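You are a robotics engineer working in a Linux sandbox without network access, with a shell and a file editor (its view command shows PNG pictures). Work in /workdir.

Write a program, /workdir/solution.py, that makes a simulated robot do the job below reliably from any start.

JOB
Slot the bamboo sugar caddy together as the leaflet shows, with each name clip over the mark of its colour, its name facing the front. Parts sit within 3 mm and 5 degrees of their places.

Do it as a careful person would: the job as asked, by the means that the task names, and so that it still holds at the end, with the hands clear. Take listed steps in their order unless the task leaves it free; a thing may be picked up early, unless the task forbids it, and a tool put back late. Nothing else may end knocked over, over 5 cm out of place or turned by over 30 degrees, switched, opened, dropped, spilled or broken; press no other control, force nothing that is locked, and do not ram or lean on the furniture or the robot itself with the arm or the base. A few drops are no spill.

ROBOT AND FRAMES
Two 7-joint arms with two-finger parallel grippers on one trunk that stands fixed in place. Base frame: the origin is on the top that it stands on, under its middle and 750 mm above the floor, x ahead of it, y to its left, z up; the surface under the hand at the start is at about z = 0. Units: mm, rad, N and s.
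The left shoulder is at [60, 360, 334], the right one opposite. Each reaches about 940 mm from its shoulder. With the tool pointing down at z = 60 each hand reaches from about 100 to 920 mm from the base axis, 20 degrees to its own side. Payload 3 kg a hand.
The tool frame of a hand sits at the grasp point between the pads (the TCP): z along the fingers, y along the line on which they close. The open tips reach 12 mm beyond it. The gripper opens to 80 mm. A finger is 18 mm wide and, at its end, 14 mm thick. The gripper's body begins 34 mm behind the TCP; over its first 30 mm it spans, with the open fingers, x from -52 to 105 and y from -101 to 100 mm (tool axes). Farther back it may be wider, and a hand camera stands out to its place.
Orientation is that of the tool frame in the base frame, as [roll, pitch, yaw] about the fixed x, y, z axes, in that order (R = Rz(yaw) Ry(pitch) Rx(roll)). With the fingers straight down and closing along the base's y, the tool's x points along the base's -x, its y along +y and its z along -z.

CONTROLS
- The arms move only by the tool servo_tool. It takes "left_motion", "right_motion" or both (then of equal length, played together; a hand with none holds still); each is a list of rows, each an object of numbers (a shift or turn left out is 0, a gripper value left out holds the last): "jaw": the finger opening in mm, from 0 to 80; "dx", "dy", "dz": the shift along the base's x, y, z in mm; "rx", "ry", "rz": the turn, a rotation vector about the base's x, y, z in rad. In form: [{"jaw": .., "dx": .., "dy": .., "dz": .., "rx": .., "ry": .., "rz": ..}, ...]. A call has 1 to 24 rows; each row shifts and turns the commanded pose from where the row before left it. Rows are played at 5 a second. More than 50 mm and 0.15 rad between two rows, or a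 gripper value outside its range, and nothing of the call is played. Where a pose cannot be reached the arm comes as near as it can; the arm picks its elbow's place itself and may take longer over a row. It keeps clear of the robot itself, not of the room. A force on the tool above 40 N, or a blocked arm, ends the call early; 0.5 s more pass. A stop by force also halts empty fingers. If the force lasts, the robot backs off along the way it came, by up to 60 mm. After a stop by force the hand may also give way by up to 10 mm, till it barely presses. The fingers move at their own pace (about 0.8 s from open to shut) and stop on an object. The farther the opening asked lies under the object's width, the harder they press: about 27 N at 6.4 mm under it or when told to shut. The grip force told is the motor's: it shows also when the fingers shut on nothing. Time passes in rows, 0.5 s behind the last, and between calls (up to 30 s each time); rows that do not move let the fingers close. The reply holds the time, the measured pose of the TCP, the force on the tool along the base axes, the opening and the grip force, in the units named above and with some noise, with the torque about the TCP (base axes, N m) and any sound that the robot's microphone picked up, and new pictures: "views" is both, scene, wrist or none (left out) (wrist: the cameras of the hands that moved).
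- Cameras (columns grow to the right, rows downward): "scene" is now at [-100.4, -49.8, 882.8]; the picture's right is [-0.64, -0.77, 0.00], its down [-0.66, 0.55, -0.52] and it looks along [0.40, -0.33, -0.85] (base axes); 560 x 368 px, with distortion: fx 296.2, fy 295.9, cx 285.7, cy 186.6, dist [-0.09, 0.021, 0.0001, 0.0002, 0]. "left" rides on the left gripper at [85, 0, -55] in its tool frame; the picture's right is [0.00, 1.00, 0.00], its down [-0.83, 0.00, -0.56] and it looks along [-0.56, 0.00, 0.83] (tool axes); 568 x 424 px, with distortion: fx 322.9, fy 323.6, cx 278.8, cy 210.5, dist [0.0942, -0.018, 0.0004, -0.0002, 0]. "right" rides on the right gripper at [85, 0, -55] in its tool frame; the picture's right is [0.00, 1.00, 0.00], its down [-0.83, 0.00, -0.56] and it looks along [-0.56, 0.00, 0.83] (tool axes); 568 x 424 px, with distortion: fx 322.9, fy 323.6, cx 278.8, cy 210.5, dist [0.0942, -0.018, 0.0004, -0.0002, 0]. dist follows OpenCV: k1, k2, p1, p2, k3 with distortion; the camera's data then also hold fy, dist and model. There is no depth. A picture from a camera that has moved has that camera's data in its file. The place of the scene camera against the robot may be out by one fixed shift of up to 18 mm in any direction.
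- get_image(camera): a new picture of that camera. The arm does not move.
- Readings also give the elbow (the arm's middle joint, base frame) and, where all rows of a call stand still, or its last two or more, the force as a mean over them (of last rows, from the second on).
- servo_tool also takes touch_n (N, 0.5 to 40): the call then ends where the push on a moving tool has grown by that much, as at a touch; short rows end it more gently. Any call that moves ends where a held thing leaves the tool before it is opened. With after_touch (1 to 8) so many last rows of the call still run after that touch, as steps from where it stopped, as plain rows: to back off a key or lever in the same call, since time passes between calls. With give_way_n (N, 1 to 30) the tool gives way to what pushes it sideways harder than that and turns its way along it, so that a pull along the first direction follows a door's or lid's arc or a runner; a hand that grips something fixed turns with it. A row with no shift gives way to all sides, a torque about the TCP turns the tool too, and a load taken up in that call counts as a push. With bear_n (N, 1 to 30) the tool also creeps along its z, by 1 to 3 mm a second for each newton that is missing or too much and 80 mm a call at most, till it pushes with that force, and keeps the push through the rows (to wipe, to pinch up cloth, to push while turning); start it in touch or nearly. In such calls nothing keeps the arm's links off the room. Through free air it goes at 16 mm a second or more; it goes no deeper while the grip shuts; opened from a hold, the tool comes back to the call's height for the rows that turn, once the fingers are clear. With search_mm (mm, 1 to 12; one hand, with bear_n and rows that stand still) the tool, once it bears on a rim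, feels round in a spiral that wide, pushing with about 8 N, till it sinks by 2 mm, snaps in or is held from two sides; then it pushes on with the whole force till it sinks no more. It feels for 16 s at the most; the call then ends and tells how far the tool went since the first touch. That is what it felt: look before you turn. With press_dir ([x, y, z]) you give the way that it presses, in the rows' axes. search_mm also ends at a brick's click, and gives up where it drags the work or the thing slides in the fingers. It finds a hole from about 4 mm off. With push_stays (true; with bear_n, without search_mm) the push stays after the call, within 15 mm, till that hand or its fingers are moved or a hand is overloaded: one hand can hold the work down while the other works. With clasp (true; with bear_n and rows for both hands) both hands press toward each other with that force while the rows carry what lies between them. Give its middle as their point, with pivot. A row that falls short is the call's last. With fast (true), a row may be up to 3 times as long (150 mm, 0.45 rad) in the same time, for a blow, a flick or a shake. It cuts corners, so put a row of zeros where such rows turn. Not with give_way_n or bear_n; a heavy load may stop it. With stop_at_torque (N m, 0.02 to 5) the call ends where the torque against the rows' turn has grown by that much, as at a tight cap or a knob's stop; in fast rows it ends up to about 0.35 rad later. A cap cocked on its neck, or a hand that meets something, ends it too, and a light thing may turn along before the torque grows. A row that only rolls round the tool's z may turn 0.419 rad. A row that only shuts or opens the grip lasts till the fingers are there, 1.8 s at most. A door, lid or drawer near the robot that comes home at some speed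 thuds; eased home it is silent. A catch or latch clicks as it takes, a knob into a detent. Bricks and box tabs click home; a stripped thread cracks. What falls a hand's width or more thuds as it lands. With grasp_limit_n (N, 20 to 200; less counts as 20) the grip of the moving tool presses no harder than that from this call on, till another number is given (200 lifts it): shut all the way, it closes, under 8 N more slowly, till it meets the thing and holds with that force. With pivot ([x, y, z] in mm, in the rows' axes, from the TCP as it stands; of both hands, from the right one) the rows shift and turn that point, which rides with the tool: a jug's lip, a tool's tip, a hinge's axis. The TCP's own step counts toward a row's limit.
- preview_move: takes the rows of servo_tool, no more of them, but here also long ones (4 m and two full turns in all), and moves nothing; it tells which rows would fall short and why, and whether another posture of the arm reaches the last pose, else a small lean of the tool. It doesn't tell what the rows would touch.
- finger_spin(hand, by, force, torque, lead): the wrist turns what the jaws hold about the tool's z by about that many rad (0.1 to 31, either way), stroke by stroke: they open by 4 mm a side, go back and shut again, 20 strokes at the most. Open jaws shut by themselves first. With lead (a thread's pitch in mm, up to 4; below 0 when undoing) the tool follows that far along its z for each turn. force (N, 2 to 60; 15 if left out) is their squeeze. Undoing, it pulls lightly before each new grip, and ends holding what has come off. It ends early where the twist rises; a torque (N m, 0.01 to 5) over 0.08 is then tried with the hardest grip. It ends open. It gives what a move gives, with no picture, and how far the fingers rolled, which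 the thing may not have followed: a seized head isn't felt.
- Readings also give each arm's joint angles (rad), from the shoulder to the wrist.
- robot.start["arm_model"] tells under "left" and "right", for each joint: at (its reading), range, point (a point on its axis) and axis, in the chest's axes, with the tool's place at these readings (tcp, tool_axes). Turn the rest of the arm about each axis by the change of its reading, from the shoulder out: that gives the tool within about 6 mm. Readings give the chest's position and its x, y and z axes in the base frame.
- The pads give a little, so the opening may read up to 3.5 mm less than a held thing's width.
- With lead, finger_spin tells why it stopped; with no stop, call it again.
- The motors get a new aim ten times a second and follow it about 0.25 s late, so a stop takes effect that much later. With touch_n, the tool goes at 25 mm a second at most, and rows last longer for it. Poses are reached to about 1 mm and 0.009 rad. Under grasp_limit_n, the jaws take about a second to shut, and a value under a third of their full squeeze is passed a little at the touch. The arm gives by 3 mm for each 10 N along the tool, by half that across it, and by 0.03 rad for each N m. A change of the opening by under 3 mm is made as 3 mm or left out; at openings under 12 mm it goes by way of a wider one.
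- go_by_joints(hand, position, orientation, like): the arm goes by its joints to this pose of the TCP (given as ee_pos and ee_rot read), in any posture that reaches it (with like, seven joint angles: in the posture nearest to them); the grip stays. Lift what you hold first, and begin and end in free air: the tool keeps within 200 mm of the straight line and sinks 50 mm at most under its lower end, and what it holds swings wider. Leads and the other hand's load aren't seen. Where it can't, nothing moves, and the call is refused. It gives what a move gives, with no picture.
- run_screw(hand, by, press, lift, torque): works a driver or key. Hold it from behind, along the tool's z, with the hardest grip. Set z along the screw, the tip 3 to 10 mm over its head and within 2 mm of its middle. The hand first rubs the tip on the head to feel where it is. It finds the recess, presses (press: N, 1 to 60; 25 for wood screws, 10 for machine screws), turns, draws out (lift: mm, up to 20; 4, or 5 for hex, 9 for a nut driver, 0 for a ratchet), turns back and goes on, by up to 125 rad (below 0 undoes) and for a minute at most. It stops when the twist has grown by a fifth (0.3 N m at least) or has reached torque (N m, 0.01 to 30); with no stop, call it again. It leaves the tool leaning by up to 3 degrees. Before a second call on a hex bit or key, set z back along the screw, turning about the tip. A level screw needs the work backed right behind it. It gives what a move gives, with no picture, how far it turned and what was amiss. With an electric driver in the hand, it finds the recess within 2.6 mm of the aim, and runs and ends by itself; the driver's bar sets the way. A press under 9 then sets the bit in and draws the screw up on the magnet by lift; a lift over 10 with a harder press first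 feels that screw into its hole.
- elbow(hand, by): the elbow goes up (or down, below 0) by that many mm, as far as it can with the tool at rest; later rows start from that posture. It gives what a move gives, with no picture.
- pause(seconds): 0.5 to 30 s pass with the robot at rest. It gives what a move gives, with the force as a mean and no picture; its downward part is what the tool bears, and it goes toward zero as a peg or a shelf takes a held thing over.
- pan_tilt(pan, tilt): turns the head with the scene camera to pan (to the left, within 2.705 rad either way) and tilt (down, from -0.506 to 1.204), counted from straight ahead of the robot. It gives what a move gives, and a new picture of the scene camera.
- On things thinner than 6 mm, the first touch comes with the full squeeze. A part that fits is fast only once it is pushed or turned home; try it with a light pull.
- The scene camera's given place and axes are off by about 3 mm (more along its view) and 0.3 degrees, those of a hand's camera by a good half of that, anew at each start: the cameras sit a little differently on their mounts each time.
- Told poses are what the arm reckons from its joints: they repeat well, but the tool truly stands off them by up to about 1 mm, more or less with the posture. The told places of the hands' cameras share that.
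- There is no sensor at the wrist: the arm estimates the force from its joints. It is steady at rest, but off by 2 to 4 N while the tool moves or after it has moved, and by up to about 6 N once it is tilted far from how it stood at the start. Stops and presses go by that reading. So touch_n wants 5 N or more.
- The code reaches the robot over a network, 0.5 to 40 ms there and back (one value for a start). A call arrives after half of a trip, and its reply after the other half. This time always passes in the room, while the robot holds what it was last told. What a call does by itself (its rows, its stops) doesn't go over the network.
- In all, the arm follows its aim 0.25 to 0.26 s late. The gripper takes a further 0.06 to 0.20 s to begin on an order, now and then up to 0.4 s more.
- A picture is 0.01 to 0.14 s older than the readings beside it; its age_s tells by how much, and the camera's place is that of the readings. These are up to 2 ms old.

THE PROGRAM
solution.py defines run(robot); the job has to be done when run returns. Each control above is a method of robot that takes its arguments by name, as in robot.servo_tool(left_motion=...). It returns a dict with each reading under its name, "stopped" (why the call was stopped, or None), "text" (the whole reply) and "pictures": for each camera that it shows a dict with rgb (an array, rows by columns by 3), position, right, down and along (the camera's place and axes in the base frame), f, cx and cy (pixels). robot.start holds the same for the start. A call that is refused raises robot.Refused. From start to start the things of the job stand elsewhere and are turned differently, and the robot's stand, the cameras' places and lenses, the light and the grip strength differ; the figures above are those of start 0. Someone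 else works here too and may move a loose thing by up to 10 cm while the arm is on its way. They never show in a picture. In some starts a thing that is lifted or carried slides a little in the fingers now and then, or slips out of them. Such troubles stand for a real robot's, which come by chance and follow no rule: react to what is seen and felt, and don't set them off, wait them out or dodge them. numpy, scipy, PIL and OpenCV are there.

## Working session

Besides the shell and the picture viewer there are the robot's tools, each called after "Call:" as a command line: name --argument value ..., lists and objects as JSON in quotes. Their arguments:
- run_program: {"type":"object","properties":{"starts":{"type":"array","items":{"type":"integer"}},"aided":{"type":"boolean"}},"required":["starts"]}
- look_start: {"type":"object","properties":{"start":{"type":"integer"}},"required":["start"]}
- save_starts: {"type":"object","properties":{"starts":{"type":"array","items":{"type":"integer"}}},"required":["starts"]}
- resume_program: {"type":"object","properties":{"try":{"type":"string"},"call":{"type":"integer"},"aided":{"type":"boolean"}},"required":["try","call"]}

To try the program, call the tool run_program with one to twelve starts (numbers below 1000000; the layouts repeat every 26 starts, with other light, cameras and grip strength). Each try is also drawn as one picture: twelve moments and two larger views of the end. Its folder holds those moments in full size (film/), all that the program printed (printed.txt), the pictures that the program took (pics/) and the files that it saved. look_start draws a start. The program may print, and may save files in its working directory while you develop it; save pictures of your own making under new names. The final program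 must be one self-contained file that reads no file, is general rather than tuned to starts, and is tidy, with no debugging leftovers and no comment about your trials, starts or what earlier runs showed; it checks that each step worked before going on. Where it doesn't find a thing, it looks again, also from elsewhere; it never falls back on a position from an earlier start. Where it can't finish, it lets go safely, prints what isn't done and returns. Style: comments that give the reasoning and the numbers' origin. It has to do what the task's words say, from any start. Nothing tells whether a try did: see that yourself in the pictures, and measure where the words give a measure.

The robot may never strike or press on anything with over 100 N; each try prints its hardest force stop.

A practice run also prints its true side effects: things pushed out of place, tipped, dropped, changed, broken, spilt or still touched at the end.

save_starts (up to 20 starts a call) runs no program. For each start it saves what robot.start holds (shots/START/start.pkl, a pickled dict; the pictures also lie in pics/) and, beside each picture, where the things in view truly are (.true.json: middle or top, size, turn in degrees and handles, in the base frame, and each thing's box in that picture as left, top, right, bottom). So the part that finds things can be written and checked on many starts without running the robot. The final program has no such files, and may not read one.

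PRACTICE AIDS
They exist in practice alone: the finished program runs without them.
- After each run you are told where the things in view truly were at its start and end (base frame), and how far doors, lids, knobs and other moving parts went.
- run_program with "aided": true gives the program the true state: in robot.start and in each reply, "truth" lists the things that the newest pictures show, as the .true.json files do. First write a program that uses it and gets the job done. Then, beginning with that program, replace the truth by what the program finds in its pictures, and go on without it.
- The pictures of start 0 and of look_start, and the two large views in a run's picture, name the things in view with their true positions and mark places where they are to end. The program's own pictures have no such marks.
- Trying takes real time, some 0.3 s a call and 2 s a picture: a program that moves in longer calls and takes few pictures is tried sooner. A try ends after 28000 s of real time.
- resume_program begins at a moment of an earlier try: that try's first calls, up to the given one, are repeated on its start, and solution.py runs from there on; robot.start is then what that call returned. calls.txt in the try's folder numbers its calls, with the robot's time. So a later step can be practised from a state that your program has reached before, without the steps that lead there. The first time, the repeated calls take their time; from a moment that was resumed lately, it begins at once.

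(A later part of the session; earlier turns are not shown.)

```bash
cd /workdir && sed -n 268,642p src/p8_job.py
```

```text
        # The holders stand on a board at the counter's front edge, 580 mm from its back.
        self.rear = (self.fin_holder.T[0, 3] + self.wall_holder.T[0, 3]) / 2 - 555
        # The close looks come from the other side, so the camera's error shifts things the other way in them.
        first = [stand.at for stand in stands]
        names, front = self.read_names(), self.look_at_front()
        self.follow(self.base, front, trued=False)
        for stand, at in zip(stands, first):
            halfway = at @ nudge(apart(at, stand.at) / 2)
            stand.at = raised(halfway, BOARD - halfway[2, 3])
        free = {**{stand: ON_BOARD for stand in stands}, self.arm.camera: MOUNT}
        self.scene.fit([*views, names, front], free, (8, 6, 4, 3, 2, 2))
        for seen, stand in [([names], self.rail), ([front], self.base), *[(views, stand) for stand in stands]]:
            if self.scene.share(seen, stand) < SEEN:
                raise Trouble(f"the pictures disagree about the {stand.name}")

    def patch(self, view, points):
        """The colours of the points."""
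        if view.open_to(points, self.scene.bodies()).mean() < 0.9:
            raise Trouble("a clip or a mark is out of sight")
        return view.sample(view.rgb, view.project(points)[None])[0] + 1

    def read_names(self):
        """Reads each clip's colour, and turns its frame so that the lettered face is at -y."""
        side = -1 if apply(inv(self.rail.T), self.base.T[:3, 3])[1] > 0 else 1
        bearing = heading(self.rail.T) - 90 * side
        view = self.look(apply(self.rail.T, np.array([0, 0, 35])), 270, (50, 58), bearing + np.array([0, 20, -20]))
        self.follow(self.rail, view, trued=False)
        for clip in self.clips:
            x = clip.at[0, 3]
            face = self.patch(view, grid(self.rail.T @ flat(x, 0, 40), range(-16, 17), [6 * side], range(-13, 1)))
            clip.colour = np.median(self.patch(view, grid(clip.T, range(-14, 15, 2), (-2, 0, 2), [5.2])), 0)
            # White letters make a part of the face much paler than the rest of it.
            pale = face.min(1) / face.max(1)
            lettered = np.percentile(pale, 92) - np.percentile(pale, 25) > 0.1
            clip.at = clip.home = flat(x, 0, 40, 0 if lettered == (side < 0) else 180)
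        return view

    def read_marks(self):
        """Gives each clip its seat: over the mark whose colour is most like its own."""
        def spots():
            return [grid(self.base.T, [FRONT + 0.5], range(y - 9, y + 10, 2), (6.5, 8, 9.5)) for y in BAYS]

        view = self.look_at_front(np.concatenate(spots()))
        self.follow(self.base, view)
        marks = [np.median(self.patch(view, points), 0) for points in spots()]
        unlike = np.array([[norm(tint(c.colour) - tint(m)) for m in marks] for c in self.clips])
        order = min(itertools.permutations(range(4)), key=lambda o: unlike[range(4), o].sum())
        for clip, i in zip(self.clips, order):
            clip.seats = [flat(82, BAYS[i], FLOOR + 50, 90)]

    def follow(self, stand, view, trued=True):
        """Brings the place of the base, a holder or the rail up to date; raises Moved if it has left it."""
        if self.scene.support([view], self.scene.riders(stand))[1] < 60:
            return   # too few of its edge points are in sight to tell anything
        # Till the camera is trued, its error may show a thing some 15 mm off from one side to the other.
        before, spans, slack = (stand.at, NUDGED, 6) if trued else (stand.at, (17, 17, 7, 0, 0, 0), 22)
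        self.scene.snap([view], stand, spans)
        self.scene.fit([view], {stand: NEARBY})
        if norm(apart(before, stand.at)[:2]) > slack or self.scene.agreement([view], stand) < 0.35:
            stand.at = before
            if stand not in self.vouched:
                raise Moved(stand)

    def refind(self, stand):
        """Looks for a stand within 160 mm of its last place, from above and then from either side."""
        before, views = stand.at, []
        for aside in (0, 120, -120):
            views.append(self.look_down(before[0, 3], before[1, 3] + aside))
            self.scene.search(views, stand, before[:2, 3], (160, 160))
            if norm(apart(before, stand.at) / (4, 4, 4, 1, 1, 0.03)) < 1:
                # It has not moved: the picture that said so was too dark, and will be so again on the next try.
                return self.vouched.append(stand)
            if self.scene.share(views, stand) > SEEN:
                return
            stand.at = before
        raise Trouble(f"the {stand.name} is not to be found")

    def spot(self, part, views):
        """Measures a part that has dropped to the pose it is given, or has stuck up to 30 mm above that."""
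        at = part.at
        share = self.scene.track(views, part, IN_SLOT, (0, 10, 20, 30))
        part.sure = share > SEEN
        if part not in self.clips and self.off(part) < TOLERANCE:
            part.at = at   # its slots place a plate better than the pictures do
        return share

    def seek(self, part):
        """Looks whether a part is in its seat or in its holder; if need be, once more from higher up."""
        for dips in ((55, 65, 75), (80, 88)):
            finds = []
            for stand, at in ((self.base, part.seats[0]), (part.holder, part.home)):
                part.on, part.at, part.sure = stand, at, False
                view = self.look(part.T[:3, 3], 330, dips, heading(part.T) + np.array([90, -90, 60, -60, 120, -120]))
                self.follow(stand, view)
                if stand is self.rail:   # a clip may stand anywhere on it that the others leave free
                    ways = [way for way in np.arange(-120, 121, 2) - at[0, 3]
                            if all(abs(way - other) > 38 for other in self.neighbours(part))]
                    self.scene.choose([view], [part], [[flat(way, 0) @ at] for way in ways])
                finds.append((self.spot(part, [view]), stand, part.at))
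                part.sure = False
            # An empty seat has edges much like the part's, so the better of the two matches counts.
            share, part.on, part.at = max(finds, key=lambda find: find[0])
            part.sure = share > SEEN
            if part.sure:
                return
        self.hunt(part)

    def hunt(self, part):
        """Looks from all round for a part that has fallen: where it was last, then by its holder and the caddy."""
        finds = []
        for middle in [m for m in (part.last, part.holder.T[:2, 3], self.base.T[:2, 3]) if m is not None]:
            part.on, part.at, views = part.holder, part.home, []
            for bearing in range(0, 360, 90):
                with contextlib.suppress(Unreachable):
                    views.append(self.look((*middle, 30), 280 + part.bounds[1, 0], (65, 73),
                                           bearing + np.array([0, 25, -25])))
            part.hand_over(None)
            self.scene.hunt(views, part, middle, 130 + part.bounds[1, 0])
            finds.append((self.scene.share(views, part), part.at, views))
            # A search of all poses finds more by chance than a fit does: up to a tenth more.
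            if finds[-1][0] > SEEN + 0.2:
                break
        share, part.at, part.views = max(finds, key=lambda find: find[0])
        if share < SEEN + 0.1:
            part.on, part.at = part.holder, part.home
            raise Lost(f"the {part.name} is nowhere to be seen")
        part.sure, part.last = True, apply(part.T, part.bounds.mean(0))[:2]

    def neighbours(self, clip):
        """How far along the rail the other clips stand from this one."""
        return [c.at[0, 3] - clip.at[0, 3] for c in self.clips if c.on is self.rail and c is not clip]

    def off(self, part):
        """By how many mm the part's corners at most stand off their places in the caddy.

        Slots and sides leave a plate less play along itself than a picture can tell, so that counts for clips only.
        """
        if part.on is not self.base or not part.sure:
            return math.inf
        rim, counts = part.rim, (part in self.clips, 1, 1)
        return min(norm((apply(inv(seat) @ part.at, rim) - rim) * counts, axis=1).max() for seat in part.seats)

    # ------------------------------------------------------------ planning a part's way

    def landing(self, part, T, grip, points, drop=0):
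        """Cost, top posture and release height for the hand that holds the part at T."""
        tool = T @ grip.at
        # The part travels 25 mm above the highest thing on the board.
        rise = points[:, 2].max() + 25 - T[2, 3] - part.bounds[0, 2]
        cost, q = column(tool, (0, 0, rise), self.rear, apply(inv(grip.at), part.rim))
        best = (math.inf, 0)
        if cost < 40:
            near = points[(norm(points[:, :2] - tool[:2, 3], axis=1) < 200) & (points[:, 2] > tool[2, 3] - 45)]
            near = np.concatenate([near, points[:1]])
            for short in range(0, drop + 1, 2):
                body, tips = (gap(raised(tool, short), b, near) for b in (HOUSING, finger_boxes(grip.width + SPREAD)))
                if body > 2.5 and tips > 0.4:
                    best = min(best, ((max(6 - body, 0) / 2) ** 2 + max(2.5 - tips, 0) ** 2 + short / 25, short))
                if body > 6 and tips > 2.5:
                    break
        return cost + best[0], q, best[1]

    def plan(self, part, home=None):
        """The grip and the seat with which the part is taken and put in with the least strain.

        With `home`, it goes to that pose in its holder instead. Where there is no way, the grip is None.
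        """
        stand, seats, drop = (self.base, part.seats, part.drop) if home is None else (part.holder, [home], 0)
        points, held = self.obstacles(but=part), part is self.load()
        best = Plan(40, *[None] * 5)
        for grip in [Grip(0, inv(part.at), self.arm.width)] if held else sorted(part.grips, key=lambda g: g.fuss):
            if grip.fuss >= best.cost or (not held and gap(grip.at, HOUSING, part.shape.points) < 6):
                continue
            cost, pick, _ = (0, self.arm.q, 0) if held else self.landing(part, part.T, grip, points)
            for seat in seats:
                if grip.fuss + cost < best.cost:
                    more, place, short = self.landing(part, stand.T @ seat, grip, points, drop)
                    if more < math.inf:
                        total = grip.fuss + cost + more + 0.1 * norm(place - pick)
                        best = min(best, Plan(total, grip, seat, short, pick, place), key=lambda p: p.cost)
        return best

    # ------------------------------------------------------------ handling a part

    def straddle(self, part, grip, q):
        """Brings the open fingers down on either side of a standing part, from the posture q above it."""
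        arm = self.arm
        self.travel(q)
        self.follow(part.on, arm.view())
        if not arm.move(raised(part.T @ grip.at, 45), jaw=grip.width + SPREAD):
            raise Trouble("the hand was stopped above it")
        view = arm.view()
        self.follow(part.on, view)
        # Edge on, a plate's height shows only in its width, and the dark slot under it adds to that.
        self.scene.fit([view], {part: STANDING}, (6, 4))
        part.sure = self.scene.track([view], part, STANDING, (0,), spans=(4, 0, 0, 0, 0, 0)) > SEEN
        if not part.sure:
            raise Trouble("it does not stand where it did")
        arm.move(part.T @ grip.at, step=5, touch_n=7)
        if (arm.hand.T - part.T @ grip.at)[2, 3] > 2:
            raise Trouble("the fingers met something")

    def rearrange(self, clip):
        """Makes a clip easier to fit: pushes it to an end of the rail, turns it round on it, or both.

        With the caddy close to the rail, the hand has room across the rail only beyond the caddy's corner,
        and only leaning away from it. That lean may be just the wrong one for the clip's seat.
        """
        here, others, about, offers = clip.at, self.neighbours(clip), flat(0, 0, 0, 180), []
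        for way in (0, -115 - here[0, 3], 115 - here[0, 3]):
            if way == 0 or not any(min(way, 0) - 45 < other < max(way, 0) + 45 for other in others):
                clip.at, toll = flat(way, 0) @ here, 3 if way else 0
                offers.append((toll + self.plan(clip).cost, way, False))
                toll += 3 + self.plan(clip, clip.at @ about).cost
                clip.at = clip.at @ about
                offers.append((toll + self.plan(clip).cost, way, True))
        clip.at = here
        _, way, turn = min(offers)
        if way:
            self.shunt(clip, way)
        if turn and (plan := self.plan(clip, clip.at @ about)).grip:
            self.pick(clip, plan)
            clip.home = plan.seat
            self.put_back(clip)

    def shunt(self, clip, way):
        """Pushes a clip that many mm along the rail."""
        arm, points, pushes = self.arm, self.obstacles(but=clip), []
        for grip in end_grips(1.8):   # a tip that rubs on the rail would drag it along
            stops = [self.landing(clip, self.rail.T @ flat(x, 0) @ clip.at, grip, points)
                     for x in np.linspace(0, way, 5)]
            pushes.append((grip.fuss + max(stop[0] for stop in stops), grip, stops[0][1]))
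        cost, grip, q = min(pushes, key=lambda p: p[0])
        if cost == math.inf:
            return
        self.straddle(clip, grip, q)
        # One open finger does the pushing, once it has closed the gap of half the spread.
        along, play, begin = self.rail.T[:3, 0] * np.sign(way), SPREAD / 2, arm.hand.T[:3, 3]
        arm.move(pose(along * (abs(way) + play)) @ arm.aim, step=5, touch_n=7)
        gone = max((arm.hand.T[:3, 3] - begin) @ along - play, 0)
        clip.at = clip.home = flat(gone * np.sign(way), 0) @ clip.at
        arm.move(pose(-play * along) @ arm.aim)
        self.rise()

    def pick(self, part, plan):
        """Grips a part and lifts it. If it slides on the way out of its slot, it is set back and let go."""
        arm = self.arm
        self.straddle(part, plan.grip, plan.pick)
        part.grip = plan.grip
        arm.grip(0)
        stood, low, width = (part.on, part.at), arm.aim, arm.width
        if abs(width - plan.grip.width) < 2.5:
            part.hand_over(arm.hand)
            self.scene.fit([arm.view()], {part: IN_JAWS}, (14, 9, 6, 4, 3))
            # The opening is steady to 0.1 mm, and pads that hold only by their ends give more than that.
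            if arm.move(raised(low, 28), step=7) and arm.width > width - 0.15:
                return self.rise()
            if arm.width > 2:
                arm.move(low, step=4, touch_n=6)
                if (arm.hand.T - low)[2, 3] < 3:   # had it slid, it would have touched down sooner
                    return self.rise()
        arm.grip(plan.grip.width + SPREAD)
        part.on, part.at = stood
        raise Trouble("it slips from the fingers")

    def side_views(self):
        """The left camera's picture, trued on the caddy, so that what it shows is measured against that."""
        if not self.posted:
            return []
        view, caddy = self.lookout.view(self.arm), self.scene.riders(self.base)
        self.scene.snap([view], self.lookout.camera, (0, 0, 0, 0.012, 0.012, 0), caddy)
        self.scene.fit([view], {self.lookout.camera: MOUNT}, things=caddy)
        return [view]

    def gauge(self, part):
        """Measures how the held part hangs over the caddy."""
        self.feel()
        own = self.arm.view()
        self.follow(self.base, own)
        self.scene.fit([own], {part: IN_JAWS}, (9, 6, 4))
        self.scene.track([own, *self.side_views()], part, IN_HAND, (0, -10, -20))

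    def sink(self, part, T, step=2.5):
        """Lowers the held part to the pose T, and returns by how much it falls short.

        A brush with a bevel ends a move too, so it goes on for as long as it gets deeper by more than
        the arm gives.
        """
        while True:
            before = part.T[2, 3]
            through = self.arm.move(T @ inv(part.at), step=step, touch_n=15)
            self.feel()
            height = part.T[2, 3]
            if through or height - T[2, 3] < 2.5 or before - height < 2.5:
                return height - T[2, 3]

    def enter(self, part, plan, aside):
        """Feeds the held part into its slots, `aside` off its middle; False if it has caught."""
        arm = self.arm

        def above(height, along=0.0, slant=0.0):
            return self.base.T @ plan.seat @ pose((along + aside, 0, height), rot(1, slant))

        # A wall has about a millimetre of play between the sides. If an end lands on one, the wall turns
        # between the pads and wedges. So it goes in on a slant, one end 8 mm ahead of the other, each
        # kept 1.2 mm towards the middle as it passes the side's top.
        shy, slant = (1.2, 0.035) if part in self.walls else (0, 0)
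        # The high wall stands in line with the sign's slots, so its ends meet the sides at their roots.
        gate = SIGN_ROOT - FLOOR if part is self.walls[0] else part.entry
        if not arm.move(above(part.entry + 10, -shy, slant) @ inv(part.at), step=25):
            return False
        self.gauge(part)
        arm.move(above(part.entry + 7, -shy, slant) @ inv(part.at), step=5)
        for height, along, tilt in ((-1, -shy, slant), (-1, shy, slant), (-6, shy, 0), (-8, 0, 0)):
            if self.sink(part, above(gate + height, along, tilt)) > 3:
                return False
        if part not in self.clips:
            before = part.at
            self.scene.track(self.side_views(), part, IN_HAND, (0,))
            if abs(apart(before, part.at)[4]) * part.bounds[1, 0] > 3:
                return False
            part.at = before
        # If the hand has room to go all the way, it aims 2 mm past the seat; the arm's give takes that up with 7 N.
        depth = plan.short or -2
        return depth + self.sink(part, above(depth), step=4) < part.drop + 3

    def insert(self, part, plan):
        arm = self.arm
        self.travel(plan.place)
        self.post_lookout(self.base.T @ plan.seat)
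        self.gauge(part)
        for aside in (0, 0, 1, -1):
            if self.enter(part, plan, aside):
                return self.release(part, self.base, plan.seat)
            arm.move(raised(arm.aim, (self.base.T @ plan.seat)[2, 3] + part.entry + 20 - part.T[2, 3]), step=8)
            self.gauge(part)
        raise Trouble("it does not go in")

    def release(self, part, stand, at):
        self.arm.grip(self.arm.width + SPREAD)
        part.on, part.at = stand, at
        self.arm.move(raised(self.arm.aim, 40), step=15)

    def check(self, part):
        """Looks whether a part that was let go has slid home."""
        own, part.sure = self.arm.view(), False
        self.follow(self.base, own)
        self.spot(part, [own, *self.side_views()])
        self.rise()
        if self.off(part) >= TOLERANCE:
            part.sure = False   # so it gets a second look, from elsewhere, before it is taken out again
            raise Trouble("it is not seen to slide home")

    def put_back(self, part):
        """Sets the held part into its holder."""
        plan = self.plan(part, part.home)
        if not plan.grip:
            raise Trouble("there is no way back to its holder")
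        self.travel(plan.place)
        self.follow(part.holder, self.arm.view())
        self.arm.move(raised(part.holder.T @ part.home, 45) @ inv(part.at), step=25)
        view = self.arm.view()
        self.follow(part.holder, view)
        self.scene.track([view], part, IN_HAND, (0, -10))
        if self.sink(part, part.holder.T @ part.home, step=4) > 6:
            raise Trouble("it does not go back into its holder")
        self.release(part, part.holder, part.home)
        self.rise()

    def let_go(self):
        """Frees the hands after a step has failed: a part goes back, or else is set down where it hangs."""
        part = self.load()
        if part and not part.awkward:
            with contextlib.suppress(Lost):
                self.insist(self.put_back, part, tries=3)
```

```bash
cd /workdir && cat src/p0_head.py src/p1_math.py src/p2_shape.py src/p4_kit.py src/p7_arm.py
```

```text
"""Slots the bamboo sugar caddy together in the leaflet's order: the three fins, the high, the middle
and the low cross wall, the header sign, and the four name clips, each over the mark of its colour.

Every thing is known as a rigid shape. It is found, and followed from then on, by laying that shape's
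edges on the edges in the hand cameras' pictures. The right arm does the work; the left one lends its
camera, which shows from the side how a part hangs in the right hand. Each part is measured before it
is gripped, after it is lifted, over its slots and after it is let go, and a step that fails is redone.

Lengths are in mm, and a pose is a 4 x 4 matrix.
"""

import collections
import contextlib
import itertools
import math

import cv2
import numpy as np
from numpy.linalg import inv, norm
from scipy.spatial import KDTree
from scipy.spatial.transform import Rotation


# ---------------------------------------------------------------- poses

def rot(axis, angle):
    """Rotation matrix (or a stack of them) about axis 0, 1 or 2."""
    angle = np.asarray(angle, float)
    i, j = (axis + 1) % 3, (axis + 2) % 3
    R = np.zeros(angle.shape + (3, 3))
    R[..., axis, axis] = 1
    R[..., i, i] = R[..., j, j] = np.cos(angle)
    R[..., j, i] = np.sin(angle)
    R[..., i, j] = -R[..., j, i]
    return R


def pose(at=(0, 0, 0), R=np.eye(3)):
    T = np.eye(4)
    T[:3, :3], T[:3, 3] = R, at
    return T


def flat(x, y, z=0.0, deg=0.0):
    """An upright pose, turned by deg about the vertical."""
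    return pose((x, y, z), rot(2, math.radians(deg)))


def nudge(v):
    """The pose of a shift v[:3] and a rotation vector v[3:]."""
    return pose(v[:3], Rotation.from_rotvec(v[3:]).as_matrix())


def apart(A, B):
    """Shift and rotation vector that lead from pose A to pose B, in A's axes."""
    D = inv(A) @ B
    return np.r_[D[:3, 3], Rotation.from_matrix(D[:3, :3]).as_rotvec()]


def apply(T, points):
    return points @ T[:3, :3].T + T[:3, 3]


def heading(T):
    """The direction of a pose's x axis, seen from above, in degrees."""
    return math.degrees(math.atan2(T[1, 0], T[0, 0]))


def raised(T, dz):
    return flat(0, 0, dz) @ T


def grid(T, xs, ys, zs):
    """A grid of points on a body at T."""
    return apply(T, np.array(list(itertools.product(xs, ys, zs)), float))


def frames(ways):
    """Rotations whose x axes are the given unit vectors."""
    side = np.cross(ways, (0.48, 0.6, 0.64))   # any direction will do that no edge of a part has
    side /= norm(side, axis=-1, keepdims=True)
    return np.stack([ways, side, np.cross(ways, side)], -1)


# ---------------------------------------------------------------- shapes

class Slab:
    """An outline in the x-z plane (anticlockwise), extruded along y, then put at `at`."""

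    CELL = 0.25  # mm per cell of the raster that answers "is this point inside?"

    def __init__(self, outline, thick, at=np.eye(4), holes=()):
        self.outline, self.half, self.at = np.array(outline, float), thick / 2, at
        self.holes = [np.array(h, float)[::-1] for h in holes]
        self.lo, self.hi = self.outline.min(0), self.outline.max(0)
        raster = np.zeros(((self.hi - self.lo) / self.CELL).astype(int)[::-1] + 2, np.uint8)
        cv2.fillPoly(raster, [np.round((o - self.lo) / self.CELL).astype(np.int32)
                              for o in [self.outline] + self.holes], 1)
        # Shrunk by half a millimetre, so that a slab does not hide its own edges.
        self.raster = cv2.erode(raster, np.ones((5, 5), np.uint8), borderValue=0) > 0

    def edges(self, step):
        """Points along all edges: rows of [point, tangent, normal of either face]."""
        rows = []
        for ring in [self.outline] + self.holes:
            ring = np.insert(ring, 1, 0.0, axis=1)
            ways = np.roll(ring, -1, 0) - ring
            lengths = norm(ways, axis=1)
            ways /= lengths[:, None]
            outs = np.stack([ways[:, 2], 0 * lengths, -ways[:, 0]], 1)
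            across = np.array([0.0, 1, 0])
            for i, (p, way, out, length) in enumerate(zip(ring, ways, outs, lengths)):
                if length > 4:  # shorter edges drown in the blur of their neighbours
                    for s in self._spread(length, step):
                        for side in (-across, across):
                            rows.append([p + s * way + self.half * side, way, out, side])
                if out @ outs[i - 1] < 0.8 and min(length, lengths[i - 1]) > 4:
                    for s in self._spread(2 * self.half, step):
                        rows.append([p + (s - self.half) * across, across, out, outs[i - 1]])
        rows = np.array(rows) @ self.at[:3, :3].T
        rows[:, 0] += self.at[:3, 3]
        return rows

    @staticmethod
    def _spread(length, step):
        n = max(1, int(length / step + 0.37))
        return (np.arange(n) + 0.5) * length / n

    def hides(self, T, eye, points):
        """Which of the points this slab, on a body at T, hides from the eye."""
        back = inv(T @ self.at)
        a = apply(back, points)
        d = apply(back, eye) - a
        d[np.abs(d) < 1e-9] = 1e-9
        t0 = (np.array([self.lo[0], 0.4 - self.half, self.lo[1]]) - a) / d
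        t1 = (np.array([self.hi[0], self.half - 0.4, self.hi[1]]) - a) / d
        enter = np.maximum(np.minimum(t0, t1).max(1), 0)
        leave = np.minimum(np.maximum(t0, t1).min(1), 1)
        hit = np.flatnonzero(enter < leave)
        t = enter[hit, None] + (leave - enter)[hit, None] * np.linspace(0.02, 0.98, 9)
        xz = a[hit, None, ::2] + t[..., None] * d[hit, None, ::2]
        cell = np.round((xz - self.lo) / self.CELL).astype(int)
        hidden = np.zeros(len(points), bool)
        hidden[hit] = self.raster[cell[..., 1], cell[..., 0]].any(1)
        return hidden


class Shape:
    """A rigid body of slabs."""

    def __init__(self, *slabs, step=4.0):
        self.slabs = slabs
        self.edges = np.concatenate([s.edges(step) for s in slabs])
        self.points = self.edges[:, 0]
        self.bounds = np.array([self.points.min(0), self.points.max(0)])

    def leeway(self):
        """For each edge point, how far the edges in line with it go on, in the direction where that is less."""
        to = self.points - self.points[:, None]
        along = np.einsum("ijk,ik->ij", to, self.edges[:, 1])
        along[(to ** 2).sum(2) - along ** 2 > 0.1] = 0
        return np.minimum(along.max(1), -along.min(1))


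def box(x0, x1, z0, z1):
    return [(x0, z0), (x1, z0), (x1, z1), (x0, z1)]


def slot(x, mouth, root, half=2.9, bevel=2.5):
    """Outline points, in anticlockwise order, of one of the kit's slots: 5.8 wide, with a bevelled mouth."""
    s = 1 if root > mouth else -1
    return [(x - s * (half + bevel), mouth), (x - s * half, mouth + s * bevel), (x - s * half, root),
            (x + s * half, root), (x + s * half, mouth + s * bevel), (x + s * (half + bevel), mouth)]



# ---------------------------------------------------------------- the kit
# The sizes were measured with the hand camera. A part's x runs along it, y through it and
# z up. The caddy's x points to its front, and its origin lies under its middle.

PLATE = 5.0                  # thickness of fins, walls and sign
FLOOR = 16.0                 # height of the caddy's floor
BOARD = 8.0                  # height of the grey board that everything stands on
FIN_PLACES = (-58, 0, 58)    # y of the floor slots
BAYS = (-87, -29, 29, 87)    # y of the four compartments and of their colour marks
SIGN_ROOT = 129.0            # height of the roots of the sign's slots in the sides
FRONT = 97.0                 # x of the face that bears the marks


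def block(length, width, height, holes=()):
    """A slab that lies flat on z = 0."""
    lying = pose((0, 0, height / 2), rot(0, -math.pi / 2))
    return Slab(box(-length / 2, length / 2, -width / 2, width / 2), height, lying, holes)


def base_shape():
    """The floor with two holes for each fin, and the two stepped sides, slotted at the back for the sign."""
    holes = [box(x - 15.75, x + 15.75, y - 3.1, y + 3.1) for x in (-42, 42) for y in FIN_PLACES]
    side = [(-97, FLOOR), (97, FLOOR), (97, 66), (69, 66), (-55.5, 116), (-67, 151),
            *slot(-82, 151, SIGN_ROOT), (-97, 151)]
    return Shape(block(194, 242, FLOOR, holes), *[Slab(side, PLATE, flat(0, y)) for y in (-118.5, 118.5)])


def fin_shape():
    """Two tabs below, and above three steps, each slotted half way down for a cross wall."""
    tab = [(-15, 0), (-15, -9), (-13, -11), (13, -11), (15, -9), (15, 0)]
    return Shape(Slab([(-95, 0), *[(x + u, z) for x in (-42, 42) for u, z in tab], (95, 0), (95, 50),
                       *slot(82, 50, 25), (68.5, 50), (14, 75), *slot(0, 75, 37.5), (-14, 75),
                       (-69, 100), *slot(-82, 100, 50), (-95, 100)], PLATE))


def wall_shape(height):
    """Slotted half way up for each fin."""
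    slots = [p for x in FIN_PLACES for p in slot(x, 0, height / 2)]
    return Shape(Slab([(-112, 0), *slots, (112, 0), (115, 3), (115, height), (-115, height), (-115, 3)], PLATE))


def sign_shape():
    """Notched below for the two sides."""
    return Shape(Slab([(-131, 0), *slot(-118.5, 0, 12), *slot(118.5, 0, 12), (131, 0), (131, 46),
                       (123, 54), (-123, 54), (-131, 46)], PLATE))


def clip_shape():
    """A U that rests on an edge at z = 0. The long leg, at -y, bears the name."""
    profile = [(-5.75, -15), (-2.8, -13), (-2.8, 0), (2.8, 0), (2.8, -22), (5.75, -24), (5.75, 5), (-5.75, 5)]
    return Shape(Slab(profile, 40, flat(0, 0, 0, -90)), step=2.5)


class Thing:
    """A body at the pose `at` on another one, or in the robot's base frame."""

    def __init__(self, name, shape=None, on=None, at=np.eye(4)):
        self.name, self.shape, self.on, self.at = name, shape, on, at
        self.sure = True   # False while its place is assumed rather than seen

    @property
    def T(self):
        return self.at if self.on is None else self.on.T @ self.at

    def rides_on(self, other):
        return self is other or (self.on is not None and self.on.rides_on(other))

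    def hand_over(self, on):
        self.at, self.on = inv(on.T) @ self.T if on else self.T, on


# ---------------------------------------------------------------- driving the arms

class Trouble(Exception):
    """A step did not work out."""


class Arm:
    """One arm. Rows shift the commanded pose, so that (`aim`) is kept beside the measured one."""

    def __init__(self, robot, side):
        self.robot, self.side = robot, side
        self.mirror = MIRROR if side == "left" else np.eye(4)
        self.hand, self.camera = Thing("hand"), Thing("camera")
        self.read(robot.start)
        self.aim = self.hand.at

    def read(self, reply):
        turn = Rotation.from_euler("xyz", reply[f"{self.side}_ee_rot"]).as_matrix()
        self.hand.at = pose(reply[f"{self.side}_ee_pos"], turn)
        self.q = np.array(reply[f"{self.side}_joint angles"], float)
        self.width = reply[f"{self.side}_gripper_width"]
        self.stopped = reply.get("stopped")
        if self.stopped:
            self.aim = self.hand.at

    def play(self, rows, **options):
        self.read(self.robot.servo_tool(**{f"{self.side}_motion": rows}, **options))

    def move(self, *poses, step=40.0, jaw=None, **options):
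        """Goes straight from pose to pose, `step` mm a row. False if something stopped it on the way."""
        rows = []
        for T in poses:
            shift = T[:3, 3] - self.aim[:3, 3]
            turn = Rotation.from_matrix(T[:3, :3] @ self.aim[:3, :3].T).as_rotvec()
            # A turn counts by the way of a point 130 mm out, such as a wall's end.
            count = int(max(norm(shift) / step, norm(turn) / min(step / 130, 0.12))) + 1
            row = dict(zip(("dx", "dy", "dz", "rx", "ry", "rz"), (np.r_[shift, turn] / count).tolist()))
            rows += [row if jaw is None else {**row, "jaw": min(float(jaw), 80)}] * count
            self.aim = T
        # Two still rows let the arm catch up with its aim, so the readings suit a picture.
        rows += [{}] * 2
        for i in range(0, len(rows), 24):
            self.play(rows[i:i + 24], **options)
            if self.stopped:
                return False
        return True

    def swing(self, q, splits=2):
        """Goes by the joints to the posture q. A swing that is refused is tried in halves."""
        T = self.mirror @ chain(q)[0] @ self.mirror
        try:
            reply = self.robot.go_by_joints(
                hand=self.side, position=T[:3, 3].tolist(), like=q.tolist(),
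                orientation=Rotation.from_matrix(T[:3, :3]).as_euler("xyz").tolist())
        except self.robot.Refused as refusal:
            if not splits:
                raise Trouble(f"the arm finds no way: {refusal}") from None
            self.swing((self.q + q) / 2, splits - 1)
            return self.swing(q, splits - 1)
        self.aim = T
        self.read(reply)
        if self.stopped:
            raise Trouble(f"the arm was stopped on its way: {self.stopped}")

    def grip(self, opening):
        self.play([{"jaw": min(float(opening), 80)}, {}, {}])

    def rest(self):
        self.read(self.robot.pause(seconds=0.5))

    def fingers(self):
        """The fingers as (shape, pose); the pads give by 0.7 mm each."""
        return [(FINGER, self.hand.T @ flat(0, 0, 0, deg) @ flat(0, self.width / 2 - 0.7)) for deg in (0, 180)]

    def view(self, other=None):
        """A picture of the hand's camera, in which the other arm's hand may stand."""
        blinds = self.fingers() + ([(HAND, other.hand.T), *other.fingers()] if other else [])
        return View(self.robot.get_image(camera=self.side)["pictures"][self.side], self.camera, blinds)
```

```bash
cd /workdir && cat src/p5_fit.py; cat drops2.py; cat ev.sh lg.sh
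```

```text
# ---------------------------------------------------------------- finding things
# How far a fit may move a thing (one sigma; mm along and rad about the thing's own axes).

ANYWHERE = (30, 30, 1.5, 1e-4, 1e-4, 0.3)      # it stands upright on the board
ON_BOARD = (30, 30, 0.1, 1e-4, 1e-4, 0.3)      # the same, with the board's height taken as known
NEARBY = (3, 3, 1.5, 1e-4, 1e-4, 0.03)         # the same, once it has been snapped to its edges
NUDGED = (12, 12, 0, 0, 0, 0.035)              # spans that cover the coarse search's grid
SLID = (4, 0, 6, 0, 0.12, 0)                   # spans in which a part that has slid is sought
FALLEN = (8, 8, 8, 0.1, 0.1, 0.1)              # it lies or leans anyhow
MOUNT = (1.5, 1.5, 3, 0.004, 0.004, 0.004)     # a hand camera's told place is off by about this


def stray_edges(clues, middle, spread, longest, number=16):
    """Straight edges in space that all pictures show and nothing known has: middle, direction and length."""
    heights, found, best = np.array(list(itertools.product(range(0, 181, 4), repeat=2))), [], []
    for clue in clues:
        for rays in clue.strokes():
            # Each end lies somewhere on its ray, below the top of the finished caddy; the other pictures tell where.
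            ends = clue.eye + rays * ((heights - clue.eye[2]) / np.minimum(rays[:, 2], -1e-3))[..., None]
            ends = ends[(norm(ends.mean(1)[:, :2] - middle, axis=1) < spread)
                        & (norm(ends[:, 1] - ends[:, 0], axis=1) < longest)]
            if len(ends):
                lengths = norm(ends[:, 1] - ends[:, 0], axis=1)
                ways, points = np.diff(ends, axis=1) / lengths[:, None, None], np.linspace(*ends.swapaxes(0, 1), 12, axis=1)
                score = sum(c.rate(points, ways).mean(1) for c in clues)
                i = score.argmax()
                found.append((score[i] * lengths[i] ** 0.25, ends[i].mean(0), ways[i, 0], lengths[i]))
    for _, at, way, length in sorted(found, key=lambda f: -f[0]):
        if len(best) < number and all(abs(way @ w) < 0.99 or norm(np.cross(at - a, w)) > 7 for a, w, _ in best):
            best.append((at, way, length))
    return best


def hinge(clues, shape, anchors, at, way):
    """The best score and pose of a shape that has one of the edge points `anchors` at `at`, its edge along `way`."""
    rolls = np.concatenate([frames(s * way) @ rot(0, np.radians(np.arange(0, 360, 6))) for s in (1, -1)])
    R = rolls[:, None] @ frames(anchors[:, 1]).swapaxes(1, 2)
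    shifts, R = (at - (R @ anchors[:, 0, :, None])[..., 0]).reshape(-1, 3), R.reshape(-1, 3, 3)
    edges = np.random.default_rng(0).permutation(shape.edges)
    for count, keep in ((16, 1000), (150, 1)):   # a few edge points sift the poses, and many choose from the rest
        points, ways, face_a, face_b = np.einsum("nij,pkj->knpi", R, edges[:count], optimize=True)
        points = points + shifts[:, None]
        # A tenth of an edge is found anywhere by chance, and nothing lies under the counter's top.
        score = sum(((c.rate(points, ways) - 0.1) * (np.maximum(face_a @ (c.eye - at), face_b @ (c.eye - at)) > 0)).sum(1)
                    for c in clues) - 1000 * (points[..., 2].min(1) < -5)
        top = np.argsort(-score)[:keep]
        R, shifts = R[top], shifts[top]
    return score.max(), pose(shifts[0], R[0])


class Scene:
    """The things whose places are known, and how to match them with pictures."""

    def __init__(self):
        self.things = []

    def bodies(self):
        return [(t.shape, t.T) for t in self.things]

    def riders(self, *carriers):
        """The carriers, and all that is known to ride on them."""
        return [t for t in self.things if t in carriers or (t.sure and any(t.rides_on(c) for c in carriers))]

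    def hidden(self, eye, points):
        """The share of the points that something hides from the eye."""
        return np.any([slab.hides(T, eye, points) for shape, T in self.bodies() for slab in shape.slabs], 0).mean()

    def sightings(self, views, things, free=()):
        """For each view that shows any of the things: it, their visible edges, and how many pixels
        these move per mm and rad of each free thing (six columns for each; a camera may be one)."""
        edges = np.concatenate([placed(t.shape.edges, t.T) for t in things])
        owner = np.repeat(np.arange(len(things)), [len(t.shape.edges) for t in things])
        for view in views:
            seen = view.visible(edges, self.bodies())
            if seen.any():
                sways = [-view.sway(edges[seen], view.cam) if t is view.mount else
                         view.sway(edges[seen], t.T) * np.array([o.rides_on(t) for o in things])[owner[seen], None]
                         for t in free]
                yield view, edges[seen], np.hstack(sways) if free else None

    def snap(self, views, thing, spans, things=None):
        """Tries all moves of the thing within the spans (mm and rad, own axes) and takes the best.

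        A plate's two edges look alike, so a fit that starts a few pixels off may settle on the wrong one.
        """
        things = things or self.riders(thing)
        points = np.concatenate([apply(t.T, t.shape.points) for t in things])
        frame = next((view.cam for view in views if view.mount is thing), thing.T)
        # A step of the grid moves no point by more than a millimetre.
        unit = np.repeat([1, 1 / norm(points - frame[:3, 3], axis=1).max()], 3)
        steps = np.array(list(itertools.product(*[range(-n, n + 1) for n in np.ceil(spans / unit).astype(int)])))
        grid, score = (steps * unit).astype(np.float32), -0.15 * norm(steps, axis=1)
        for view, edges, sway in self.sightings(views, things, [thing]):
            reach = min(int((np.abs(sway) @ spans).max()) + 2, 80)
            weight, _ = view.crossings(edges, reach)
            # Each edge is widened to about a step either way.
            wide = 2 * max(1, round(np.median(norm(sway[:, :3], axis=1)))) + 1
            weight = cv2.blur(cv2.dilate(weight, np.ones((1, wide), np.uint8)), (wide, 1))
            cells = np.clip(2 * (sway.astype(np.float32) @ grid.T + reach) + 0.5, 0, 4 * reach).astype(np.int16)
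            score += np.take_along_axis(weight, cells, 1).sum(0)
        thing.at = thing.at @ nudge(grid[score.argmax()])

    def fit(self, views, free, reaches=(4, 3, 2, 2), things=None):
        """Moves the free things ({thing: sigmas}) till the edges lie on those in the pictures."""
        before = [t.at for t in free]
        stiffness = np.concatenate(list(free.values())) ** -2.0
        for reach in reaches:
            rows = [(sway, *view.misses(edges, reach))
                    for view, edges, sway in self.sightings(views, things or self.riders(*free), free)]
            if not rows:
                return
            J, miss, weight = map(np.concatenate, zip(*rows))
            drift = np.concatenate([apart(at, t.at) for at, t in zip(before, free)])
            step = np.zeros(len(drift))
            for _ in range(5):
                # Neighbouring points share their errors, so each counts for a half at most.
                w = 0.5 * weight / (1 + (3 * (miss - J @ step) / reach) ** 2)
                step = np.linalg.solve(J.T @ (J * w[:, None]) + np.diag(stiffness),
                                       J.T @ (w * miss) - stiffness * drift)
            for t, v in zip(free, step.reshape(-1, 6)):
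                t.at = t.at @ nudge(v)

    def support(self, views, things):
        """How many of the things' visible edge points lie on an edge, and how many there are."""
        hits = count = 0
        for view, edges, _ in self.sightings(views, things):
            miss, weight = view.misses(edges, 3)
            hits += weight @ np.exp(-0.5 * miss ** 2)
            count += len(miss)
        return hits, count

    def share(self, views, thing):
        """The share of edge points that lie on an edge, of the thing and all that rides on it."""
        hits, count = self.support(views, self.riders(thing))
        return hits / (count + 1)

    def track(self, views, thing, sigmas, heights, spans=SLID):
        """Measures a part that has most likely stayed put, but may have slid in its own plane to about one
        of the heights. Returns the share of its edge points that lie on an edge."""
        before, results = thing.at, []
        for height in (None, *heights):
            thing.at = before @ flat(0, 0, height or 0)
            if height is not None:
                self.snap(views, thing, spans)
            self.fit(views, {thing: sigmas})
            # A search always finds a little more by chance, so it has to win by a tenth.
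            results.append((self.share(views, thing) * (1 if height is None else 0.9), thing.at))
        share, thing.at = max(results, key=lambda r: r[0])
        return share

    def agreement(self, views, thing):
        """The share of edge points that lie on an edge, of those that fix x or those that fix y.

        The worse of the two counts: a plate that has slid along itself still matches in most of its length.
        """
        hits, count = np.full(2, 4.0), np.full(2, 8.0)
        for view, edges, sway in self.sightings(views, self.riders(thing), [thing]):
            miss, weight = view.misses(edges, 3)
            share = sway[:, :2] ** 2
            share /= share.sum(1, keepdims=True) + 1e-9
            hits += weight * np.exp(-0.5 * miss ** 2) @ share
            count += share.sum(0)
        return (hits / count).min()

    def guesses(self, views, thing, middle, spread, number=10):
        """Upright poses, within `spread` (x, y) of `middle`, where the thing's top edges find echoes."""
        edges = np.concatenate([placed(t.shape.edges, inv(thing.T) @ t.T) for t in self.riders(thing)])
        edges = edges[(edges[:, 2:, 2].max(1) > 0.99)][::4]
        levels, level_of = np.unique(np.round(edges[:, 0, 2]), return_inverse=True)
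        rim = int(norm(edges[:, 0, :2], axis=1).max() / CELL) + 1
        nx, ny = (2 * np.array(spread) / CELL).astype(int)
        xs, ys = (m - s + CELL * np.arange(-rim, n + rim) for m, s, n in zip(middle, spread, (nx, ny)))
        echoes = [np.max([v.echoes(xs, ys, BOARD + z) for v in views], 0) for z in levels]
        found = []
        # Turned by half a step of 3 degrees, a point 130 mm out is still within its cell's blur.
        for deg in range(-180, 180, 3):
            turned = placed(edges, flat(0, 0, 0, deg))
            cells = np.round(turned[:, 0, :2] / CELL).astype(int) + rim
            score = np.zeros((nx, ny), np.uint16)
            for (i, j), way, level in zip(cells, way_of(turned[:, 1]), level_of):
                score += echoes[level][way, i:i + nx, j:j + ny]
            for _ in range(3):
                i, j = np.unravel_index(score.argmax(), score.shape)
                found.append((int(score[i, j]), flat(xs[i + rim], ys[j + rim], BOARD, deg)))
                score[max(i - 4, 0):i + 5, max(j - 4, 0):j + 5] = 0
        best = []
        for _, T in sorted(found, key=lambda f: -f[0]):
            if len(best) < number and all(norm(apart(T, B) / (12, 12, 1, 1, 1, 0.2)) > 1 for B in best):
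                best.append(T)
        return best

    def choose(self, views, things, options):
        """Gives the things those poses, of several sets, with which they explain the pictures best."""
        def merit(poses):
            for thing, at in zip(things, poses):
                thing.at = at
            hits, count = self.support(views, self.riders(*things))
            # A fifth of the points find some edge by chance; only hits beyond that count.
            return hits - 0.2 * count

        merit(max(options, key=merit))

    def search(self, views, thing, middle, spread):
        """Finds the thing, with all that rides on it, within `spread` (x, y) of `middle`."""
        options = []
        for T in [thing.at, *self.guesses(views, thing, middle, spread)]:
            thing.at = T
            self.snap(views, thing, NUDGED)
            self.fit(views, {thing: ANYWHERE})
            options.append([thing.at])
        self.choose(views, [thing], options)

    def settle(self, views, thing, poses):
        """Fits a fallen thing, starting from each of the poses. Only slots or legs tell which way round it lies."""
        middle, options = pose(thing.shape.bounds.mean(0)), []
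        for at, signs in itertools.product(poses, ((1, 1, 1), (1, -1, -1), (-1, 1, -1), (-1, -1, 1))):
            thing.at = at @ middle @ pose(R=np.diag(signs)) @ inv(middle)
            self.fit(views, {thing: FALLEN}, (7, 5))
            self.snap(views, thing, (3, 4, 4, 0, 0, 0))
            self.fit(views, {thing: FALLEN})
            options.append([thing.at])
        self.choose(views, [thing], options)

    def hunt(self, views, thing, middle, spread):
        """Finds a thing, however it lies, within `spread` of `middle` (x, y), by swinging it round stray edges."""
        self.things.remove(thing)
        clues = [Clues(view, edges) for view, edges, _ in self.sightings(views, self.things)]
        self.things.append(thing)
        shape, leeway = thing.shape, thing.shape.leeway()
        finds = [hinge(clues, shape, shape.edges[leeway >= min(length / 2 - 6, leeway.max())], at, way)
                 for at, way, length in stray_edges(clues, middle, spread, 2 * leeway.max() + 16)]
        self.settle(views, thing, [T for _, T in sorted(finds, key=lambda f: -f[0])[:4]] or [thing.at])
# ---- development only: lets some parts fall in mid-carry; the program has to recover by itself
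_rng = [None]; _done = set(); _insert = Job.insert
def _faulty(j, part, plan):
    if _rng[0] is None: _rng[0] = np.random.default_rng(int(abs(j.robot.start['right_ee_pos'][0] * 1000 + j.robot.start['left_ee_pos'][1] * 77)) + SEED)
    rng = _rng[0]
    if part not in _done and rng.random() < ODDS[j.parts.index(part)]:
        f = rng.uniform(0.05, 0.2) if rng.random() < 0.7 else rng.uniform(0.2, 1)
        arm = j.arm; a, b = arm.q, plan.place
        j.make_way()
        if f > 0.12: arm.swing(a + (b - a) * (f - 0.1))
        T = chain(a + (b - a) * min(f + 0.1, 1))[0]
        T[2, 3] = max(T[2, 3], arm.aim[2, 3] - 5)
        L('DROP', part.name, f'f {f:.2f}', 'call', j.robot.n)
        arm.move(T, step=25, jaw=arm.width + 6); arm.grip(0)
    _done.add(part)
    return _insert(j, part, plan)
Job.insert = _faulty
_marks = Job.read_marks
def _stop(j): raise Lost('test over')
if not any(ODDS[7:]): Job.read_marks = _stop
#!/bin/bash
r=$1; shift
for s in "$@"; do echo "##### $s"; grep -E "DROP|HUNT|TROUBLE|== (plan_fetch [0-9]|drag|regrip|pass_on|put_back|let_go)|STOP [^t]" runs/${r}_start$s/log.txt | sed -E 's/ +/ /g; s/cross wall/w/; s/TROUBLE/T/' | awk '{ if ($2=="plan_fetch") {pf=$0; next} ; if (pf!="") {print pf; pf=""}; print }' | cut -c1-110 | head -${N:-30}; done
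#!/bin/bash
sed -n "/$2/,/${3:-ZZZ}/p" runs/$1/log.txt | cut -c1-${4:-170}
```

```bash
cd /workdir && for f in runs/0{18,19,20,21,22,23,24,25,26,27,28}_start*/log.txt; do awk -v f=$(echo $f | cut -d/ -f2) '/DROP/{d=1} /== seek/{s=1; printf "\n%s drop=%d:", f, d; next} /^== /{s=0} /HUNT/{s=0} s&&/ track /{ n=$2; for(i=1;i<=NF;i++) if ($i ~ /\]$/) {printf " %s %s", n, $(i+1); break} }' $f; done 2>/dev/null | cut -c1-150 | head -120
```

```text
019_start11 drop=0: fin 0.69
019_start11 drop=0: fin 0.08 fin 0.07 fin 0.79
019_start11 drop=0: fin 0.68
019_start11 drop=0: fin 0.70
019_start11 drop=0: high 0.27
019_start11 drop=0: high 0.28 high 0.17 high 0.76
019_start11 drop=0: middle 0.74
019_start11 drop=0: header 0.42 header 0.29 header 0.83
019_start11 drop=0: header 0.87
019_start11 drop=0: name 0.33 name 0.41 name 0.67
019_start11 drop=0: name 0.84
019_start11 drop=0: name 0.35 name 0.45
019_start11 drop=0: name 0.39 name 0.40 name 0.73
019_start11 drop=0: name 0.64
019_start11 drop=0: name 0.84
019_start29 drop=0: fin 0.68
019_start29 drop=0: fin 0.17 fin 0.08 fin 0.78
019_start29 drop=0: fin 0.69
019_start29 drop=0: fin 0.73
019_start29 drop=0:
019_start29 drop=0:
019_start29 drop=0:
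019_start29 drop=0:
019_start29 drop=0:
019_start29 drop=0:
019_start29 drop=0:
020_start19 drop=0: fin 0.79 fin 0.12
020_start19 drop=0: fin 0.09 fin 0.84
020_start19 drop=0: fin 0.79 fin 0.10
020_start19 drop=0: fin 0.72
020_start19 drop=0: fin 0.72
020_start19 drop=0: fin 0.72 fin 0.08
020_start19 drop=0:
020_start19 drop=0: high 0.25 high 0.77
020_start19 drop=0: middle 0.78 middle 0.40
020_start19 drop=0: low 0.17 low 0.82
020_start19 drop=0: low 0.86 low 0.26
020_start19 drop=0: header 0.29 header 0.91
020_start19 drop=0: header 0.92 header 0.31
020_start19 drop=0: name 0.86 name 0.38
020_start19 drop=0: name 0.75 name 0.46
020_start19 drop=0: name 0.47 name 0.86
020_start19 drop=0: name 0.82 name 0.46
020_start19 drop=0: name 0.42 name 0.81
020_start19 drop=0: name 0.88 name 0.41
020_start29 drop=0: fin 0.75 fin 0.11
020_start29 drop=0: fin 0.17 fin 0.79
020_start29 drop=0: fin 0.75 fin 0.09
020_start29 drop=0: fin 0.73
020_start29 drop=0: fin 0.73
020_start29 drop=0: fin 0.73 fin 0.09
020_start29 drop=0:
020_start29 drop=0: high 0.27 high 0.82
020_start29 drop=0: middle 0.71 middle 0.41
020_start29 drop=0: low 0.14 low 0.85
020_start29 drop=0: low 0.75 low 0.25
020_start29 drop=0: header 0.31 header 0.91
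020_start29 drop=0: header 0.86 header 0.33
020_start29 drop=0: name 0.43 name 0.77
020_start29 drop=0: name 0.82 name 0.37
020_start29 drop=0: name 0.83 name 0.41
020_start29 drop=0: name 0.39 name 0.71
020_start29 drop=0: name 0.72 name 0.45
020_start29 drop=0: name 0.79
020_start29 drop=0: name 0.80 name 0.38
021_start63 drop=0: high 0.27 high 0.10
021_start63 drop=0: high 0.26 high 0.10 high 0.14 high 0.12
021_start71 drop=0: low 0.58 low 0.24
024_start63 drop=0: middle 0.19 middle 0.28 middle 0.04 middle 0.13
024_start76 drop=0:
024_start76 drop=0: high 0.23 high 0.55
024_start81 drop=0: low 0.12 low 0.79
025_start77 drop=0:
025_start77 drop=0: high 0.21 high 0.09 high 0.10 high 0.24
025_start89 drop=0: name 0.39 name 0.76
025_start97 drop=0: fin 0.11 fin 0.81
025_start97 drop=0: fin 0.11 fin 0.81
025_start97 drop=0: fin 0.11 fin 0.83
026_start35 drop=0: fin 0.16 fin 0.83
027_start27 drop=1: fin 0.13
027_start27 drop=1: fin 0.13 fin 0.12 fin 0.07 fin 0.12
027_start28 drop=1: middle 0.24 middle 0.28 middle 0.06 middle 0.09
027_start28 drop=1: header 0.27 header 0.33 header 0.23
027_start28 drop=1: header 0.27 header 0.25 header 0.24 header 0.38
027_start30 drop=1:
027_start30 drop=1: high 0.26 high 0.24 high 0.05
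027_start30 drop=1: high 0.26
027_start30 drop=1: high 0.27 high 0.23 high 0.05
027_start30 drop=1: high 0.24
027_start30 drop=1: high 0.23 high 0.24 high 0.04
027_start31 drop=1: fin 0.09 fin 0.09 fin 0.07 fin 0.10
027_start31 drop=1: middle 0.21 middle 0.35 middle 0.06 middle 0.15
027_start31 drop=1: low 0.15 low 0.26 low 0.21 low 0.45
028_start26 drop=1: middle 0.22 middle 0.29 middle 0.07 middle 0.24
028_start26 drop=1: low 0.18 low 0.30 low 0.22 low 0.48
028_start26 drop=1: low 0.16 low 0.32 low 0.22 low 0.47
028_start26 drop=1: low 0.17 low 0.30 low 0.22 low 0.47
028_start26 drop=1: low 0.18 low 0.27 low 0.23 low 0.48
028_start26 drop=1: low 0.17 low 0.28 low 0.23 low 0.48
028_start26 drop=1: low 0.18 low 0.31 low 0.23 low 0.48
028_start27 drop=1: fin 0.13 fin 0.13 fin 0.06 fin 0.07
028_start27 drop=1: fin 0.09 fin 0.07 fin 0.05 fin 0.05
028_start29 drop=1: high 0.29 high 0.53
028_start29 drop=1: high 0.27 high 0.53
028_start30 drop=1: high 0.25 high 0.42 high 0.04 high 0.31
028_start30 drop=1: low 0.17 low 0.26 low 0.05 low 0.50
028_start30 drop=1: low 0.18 low 0.27 low 0.05 low 0.50
028_start30 drop=1: low 0.17
028_start30 drop=1: low 0.18 low 0.29 low 0.06 low 0.49
028_start30 drop=1: low 0.16 low 0.27 low 0.06 low 0.50
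028_start30 drop=1: low 0.17
028_start32 drop=1: fin 0.09 fin 0.08 fin 0.08 fin 0.08
028_start33 drop=1: fin 0.09 fin 0.79
028_start33 drop=1: high 0.22 high 0.13 high 0.04 high 0.09
028_start37 drop=1: fin 0.07 fin 0.15 fin 0.06 fin 0.13
028_start37 drop=1: high 0.26 high 0.06 high 0.16 high 0.09
028_start39 drop=1: fin 0.10 fin 0.08 fin 0.07 fin 0.04
```

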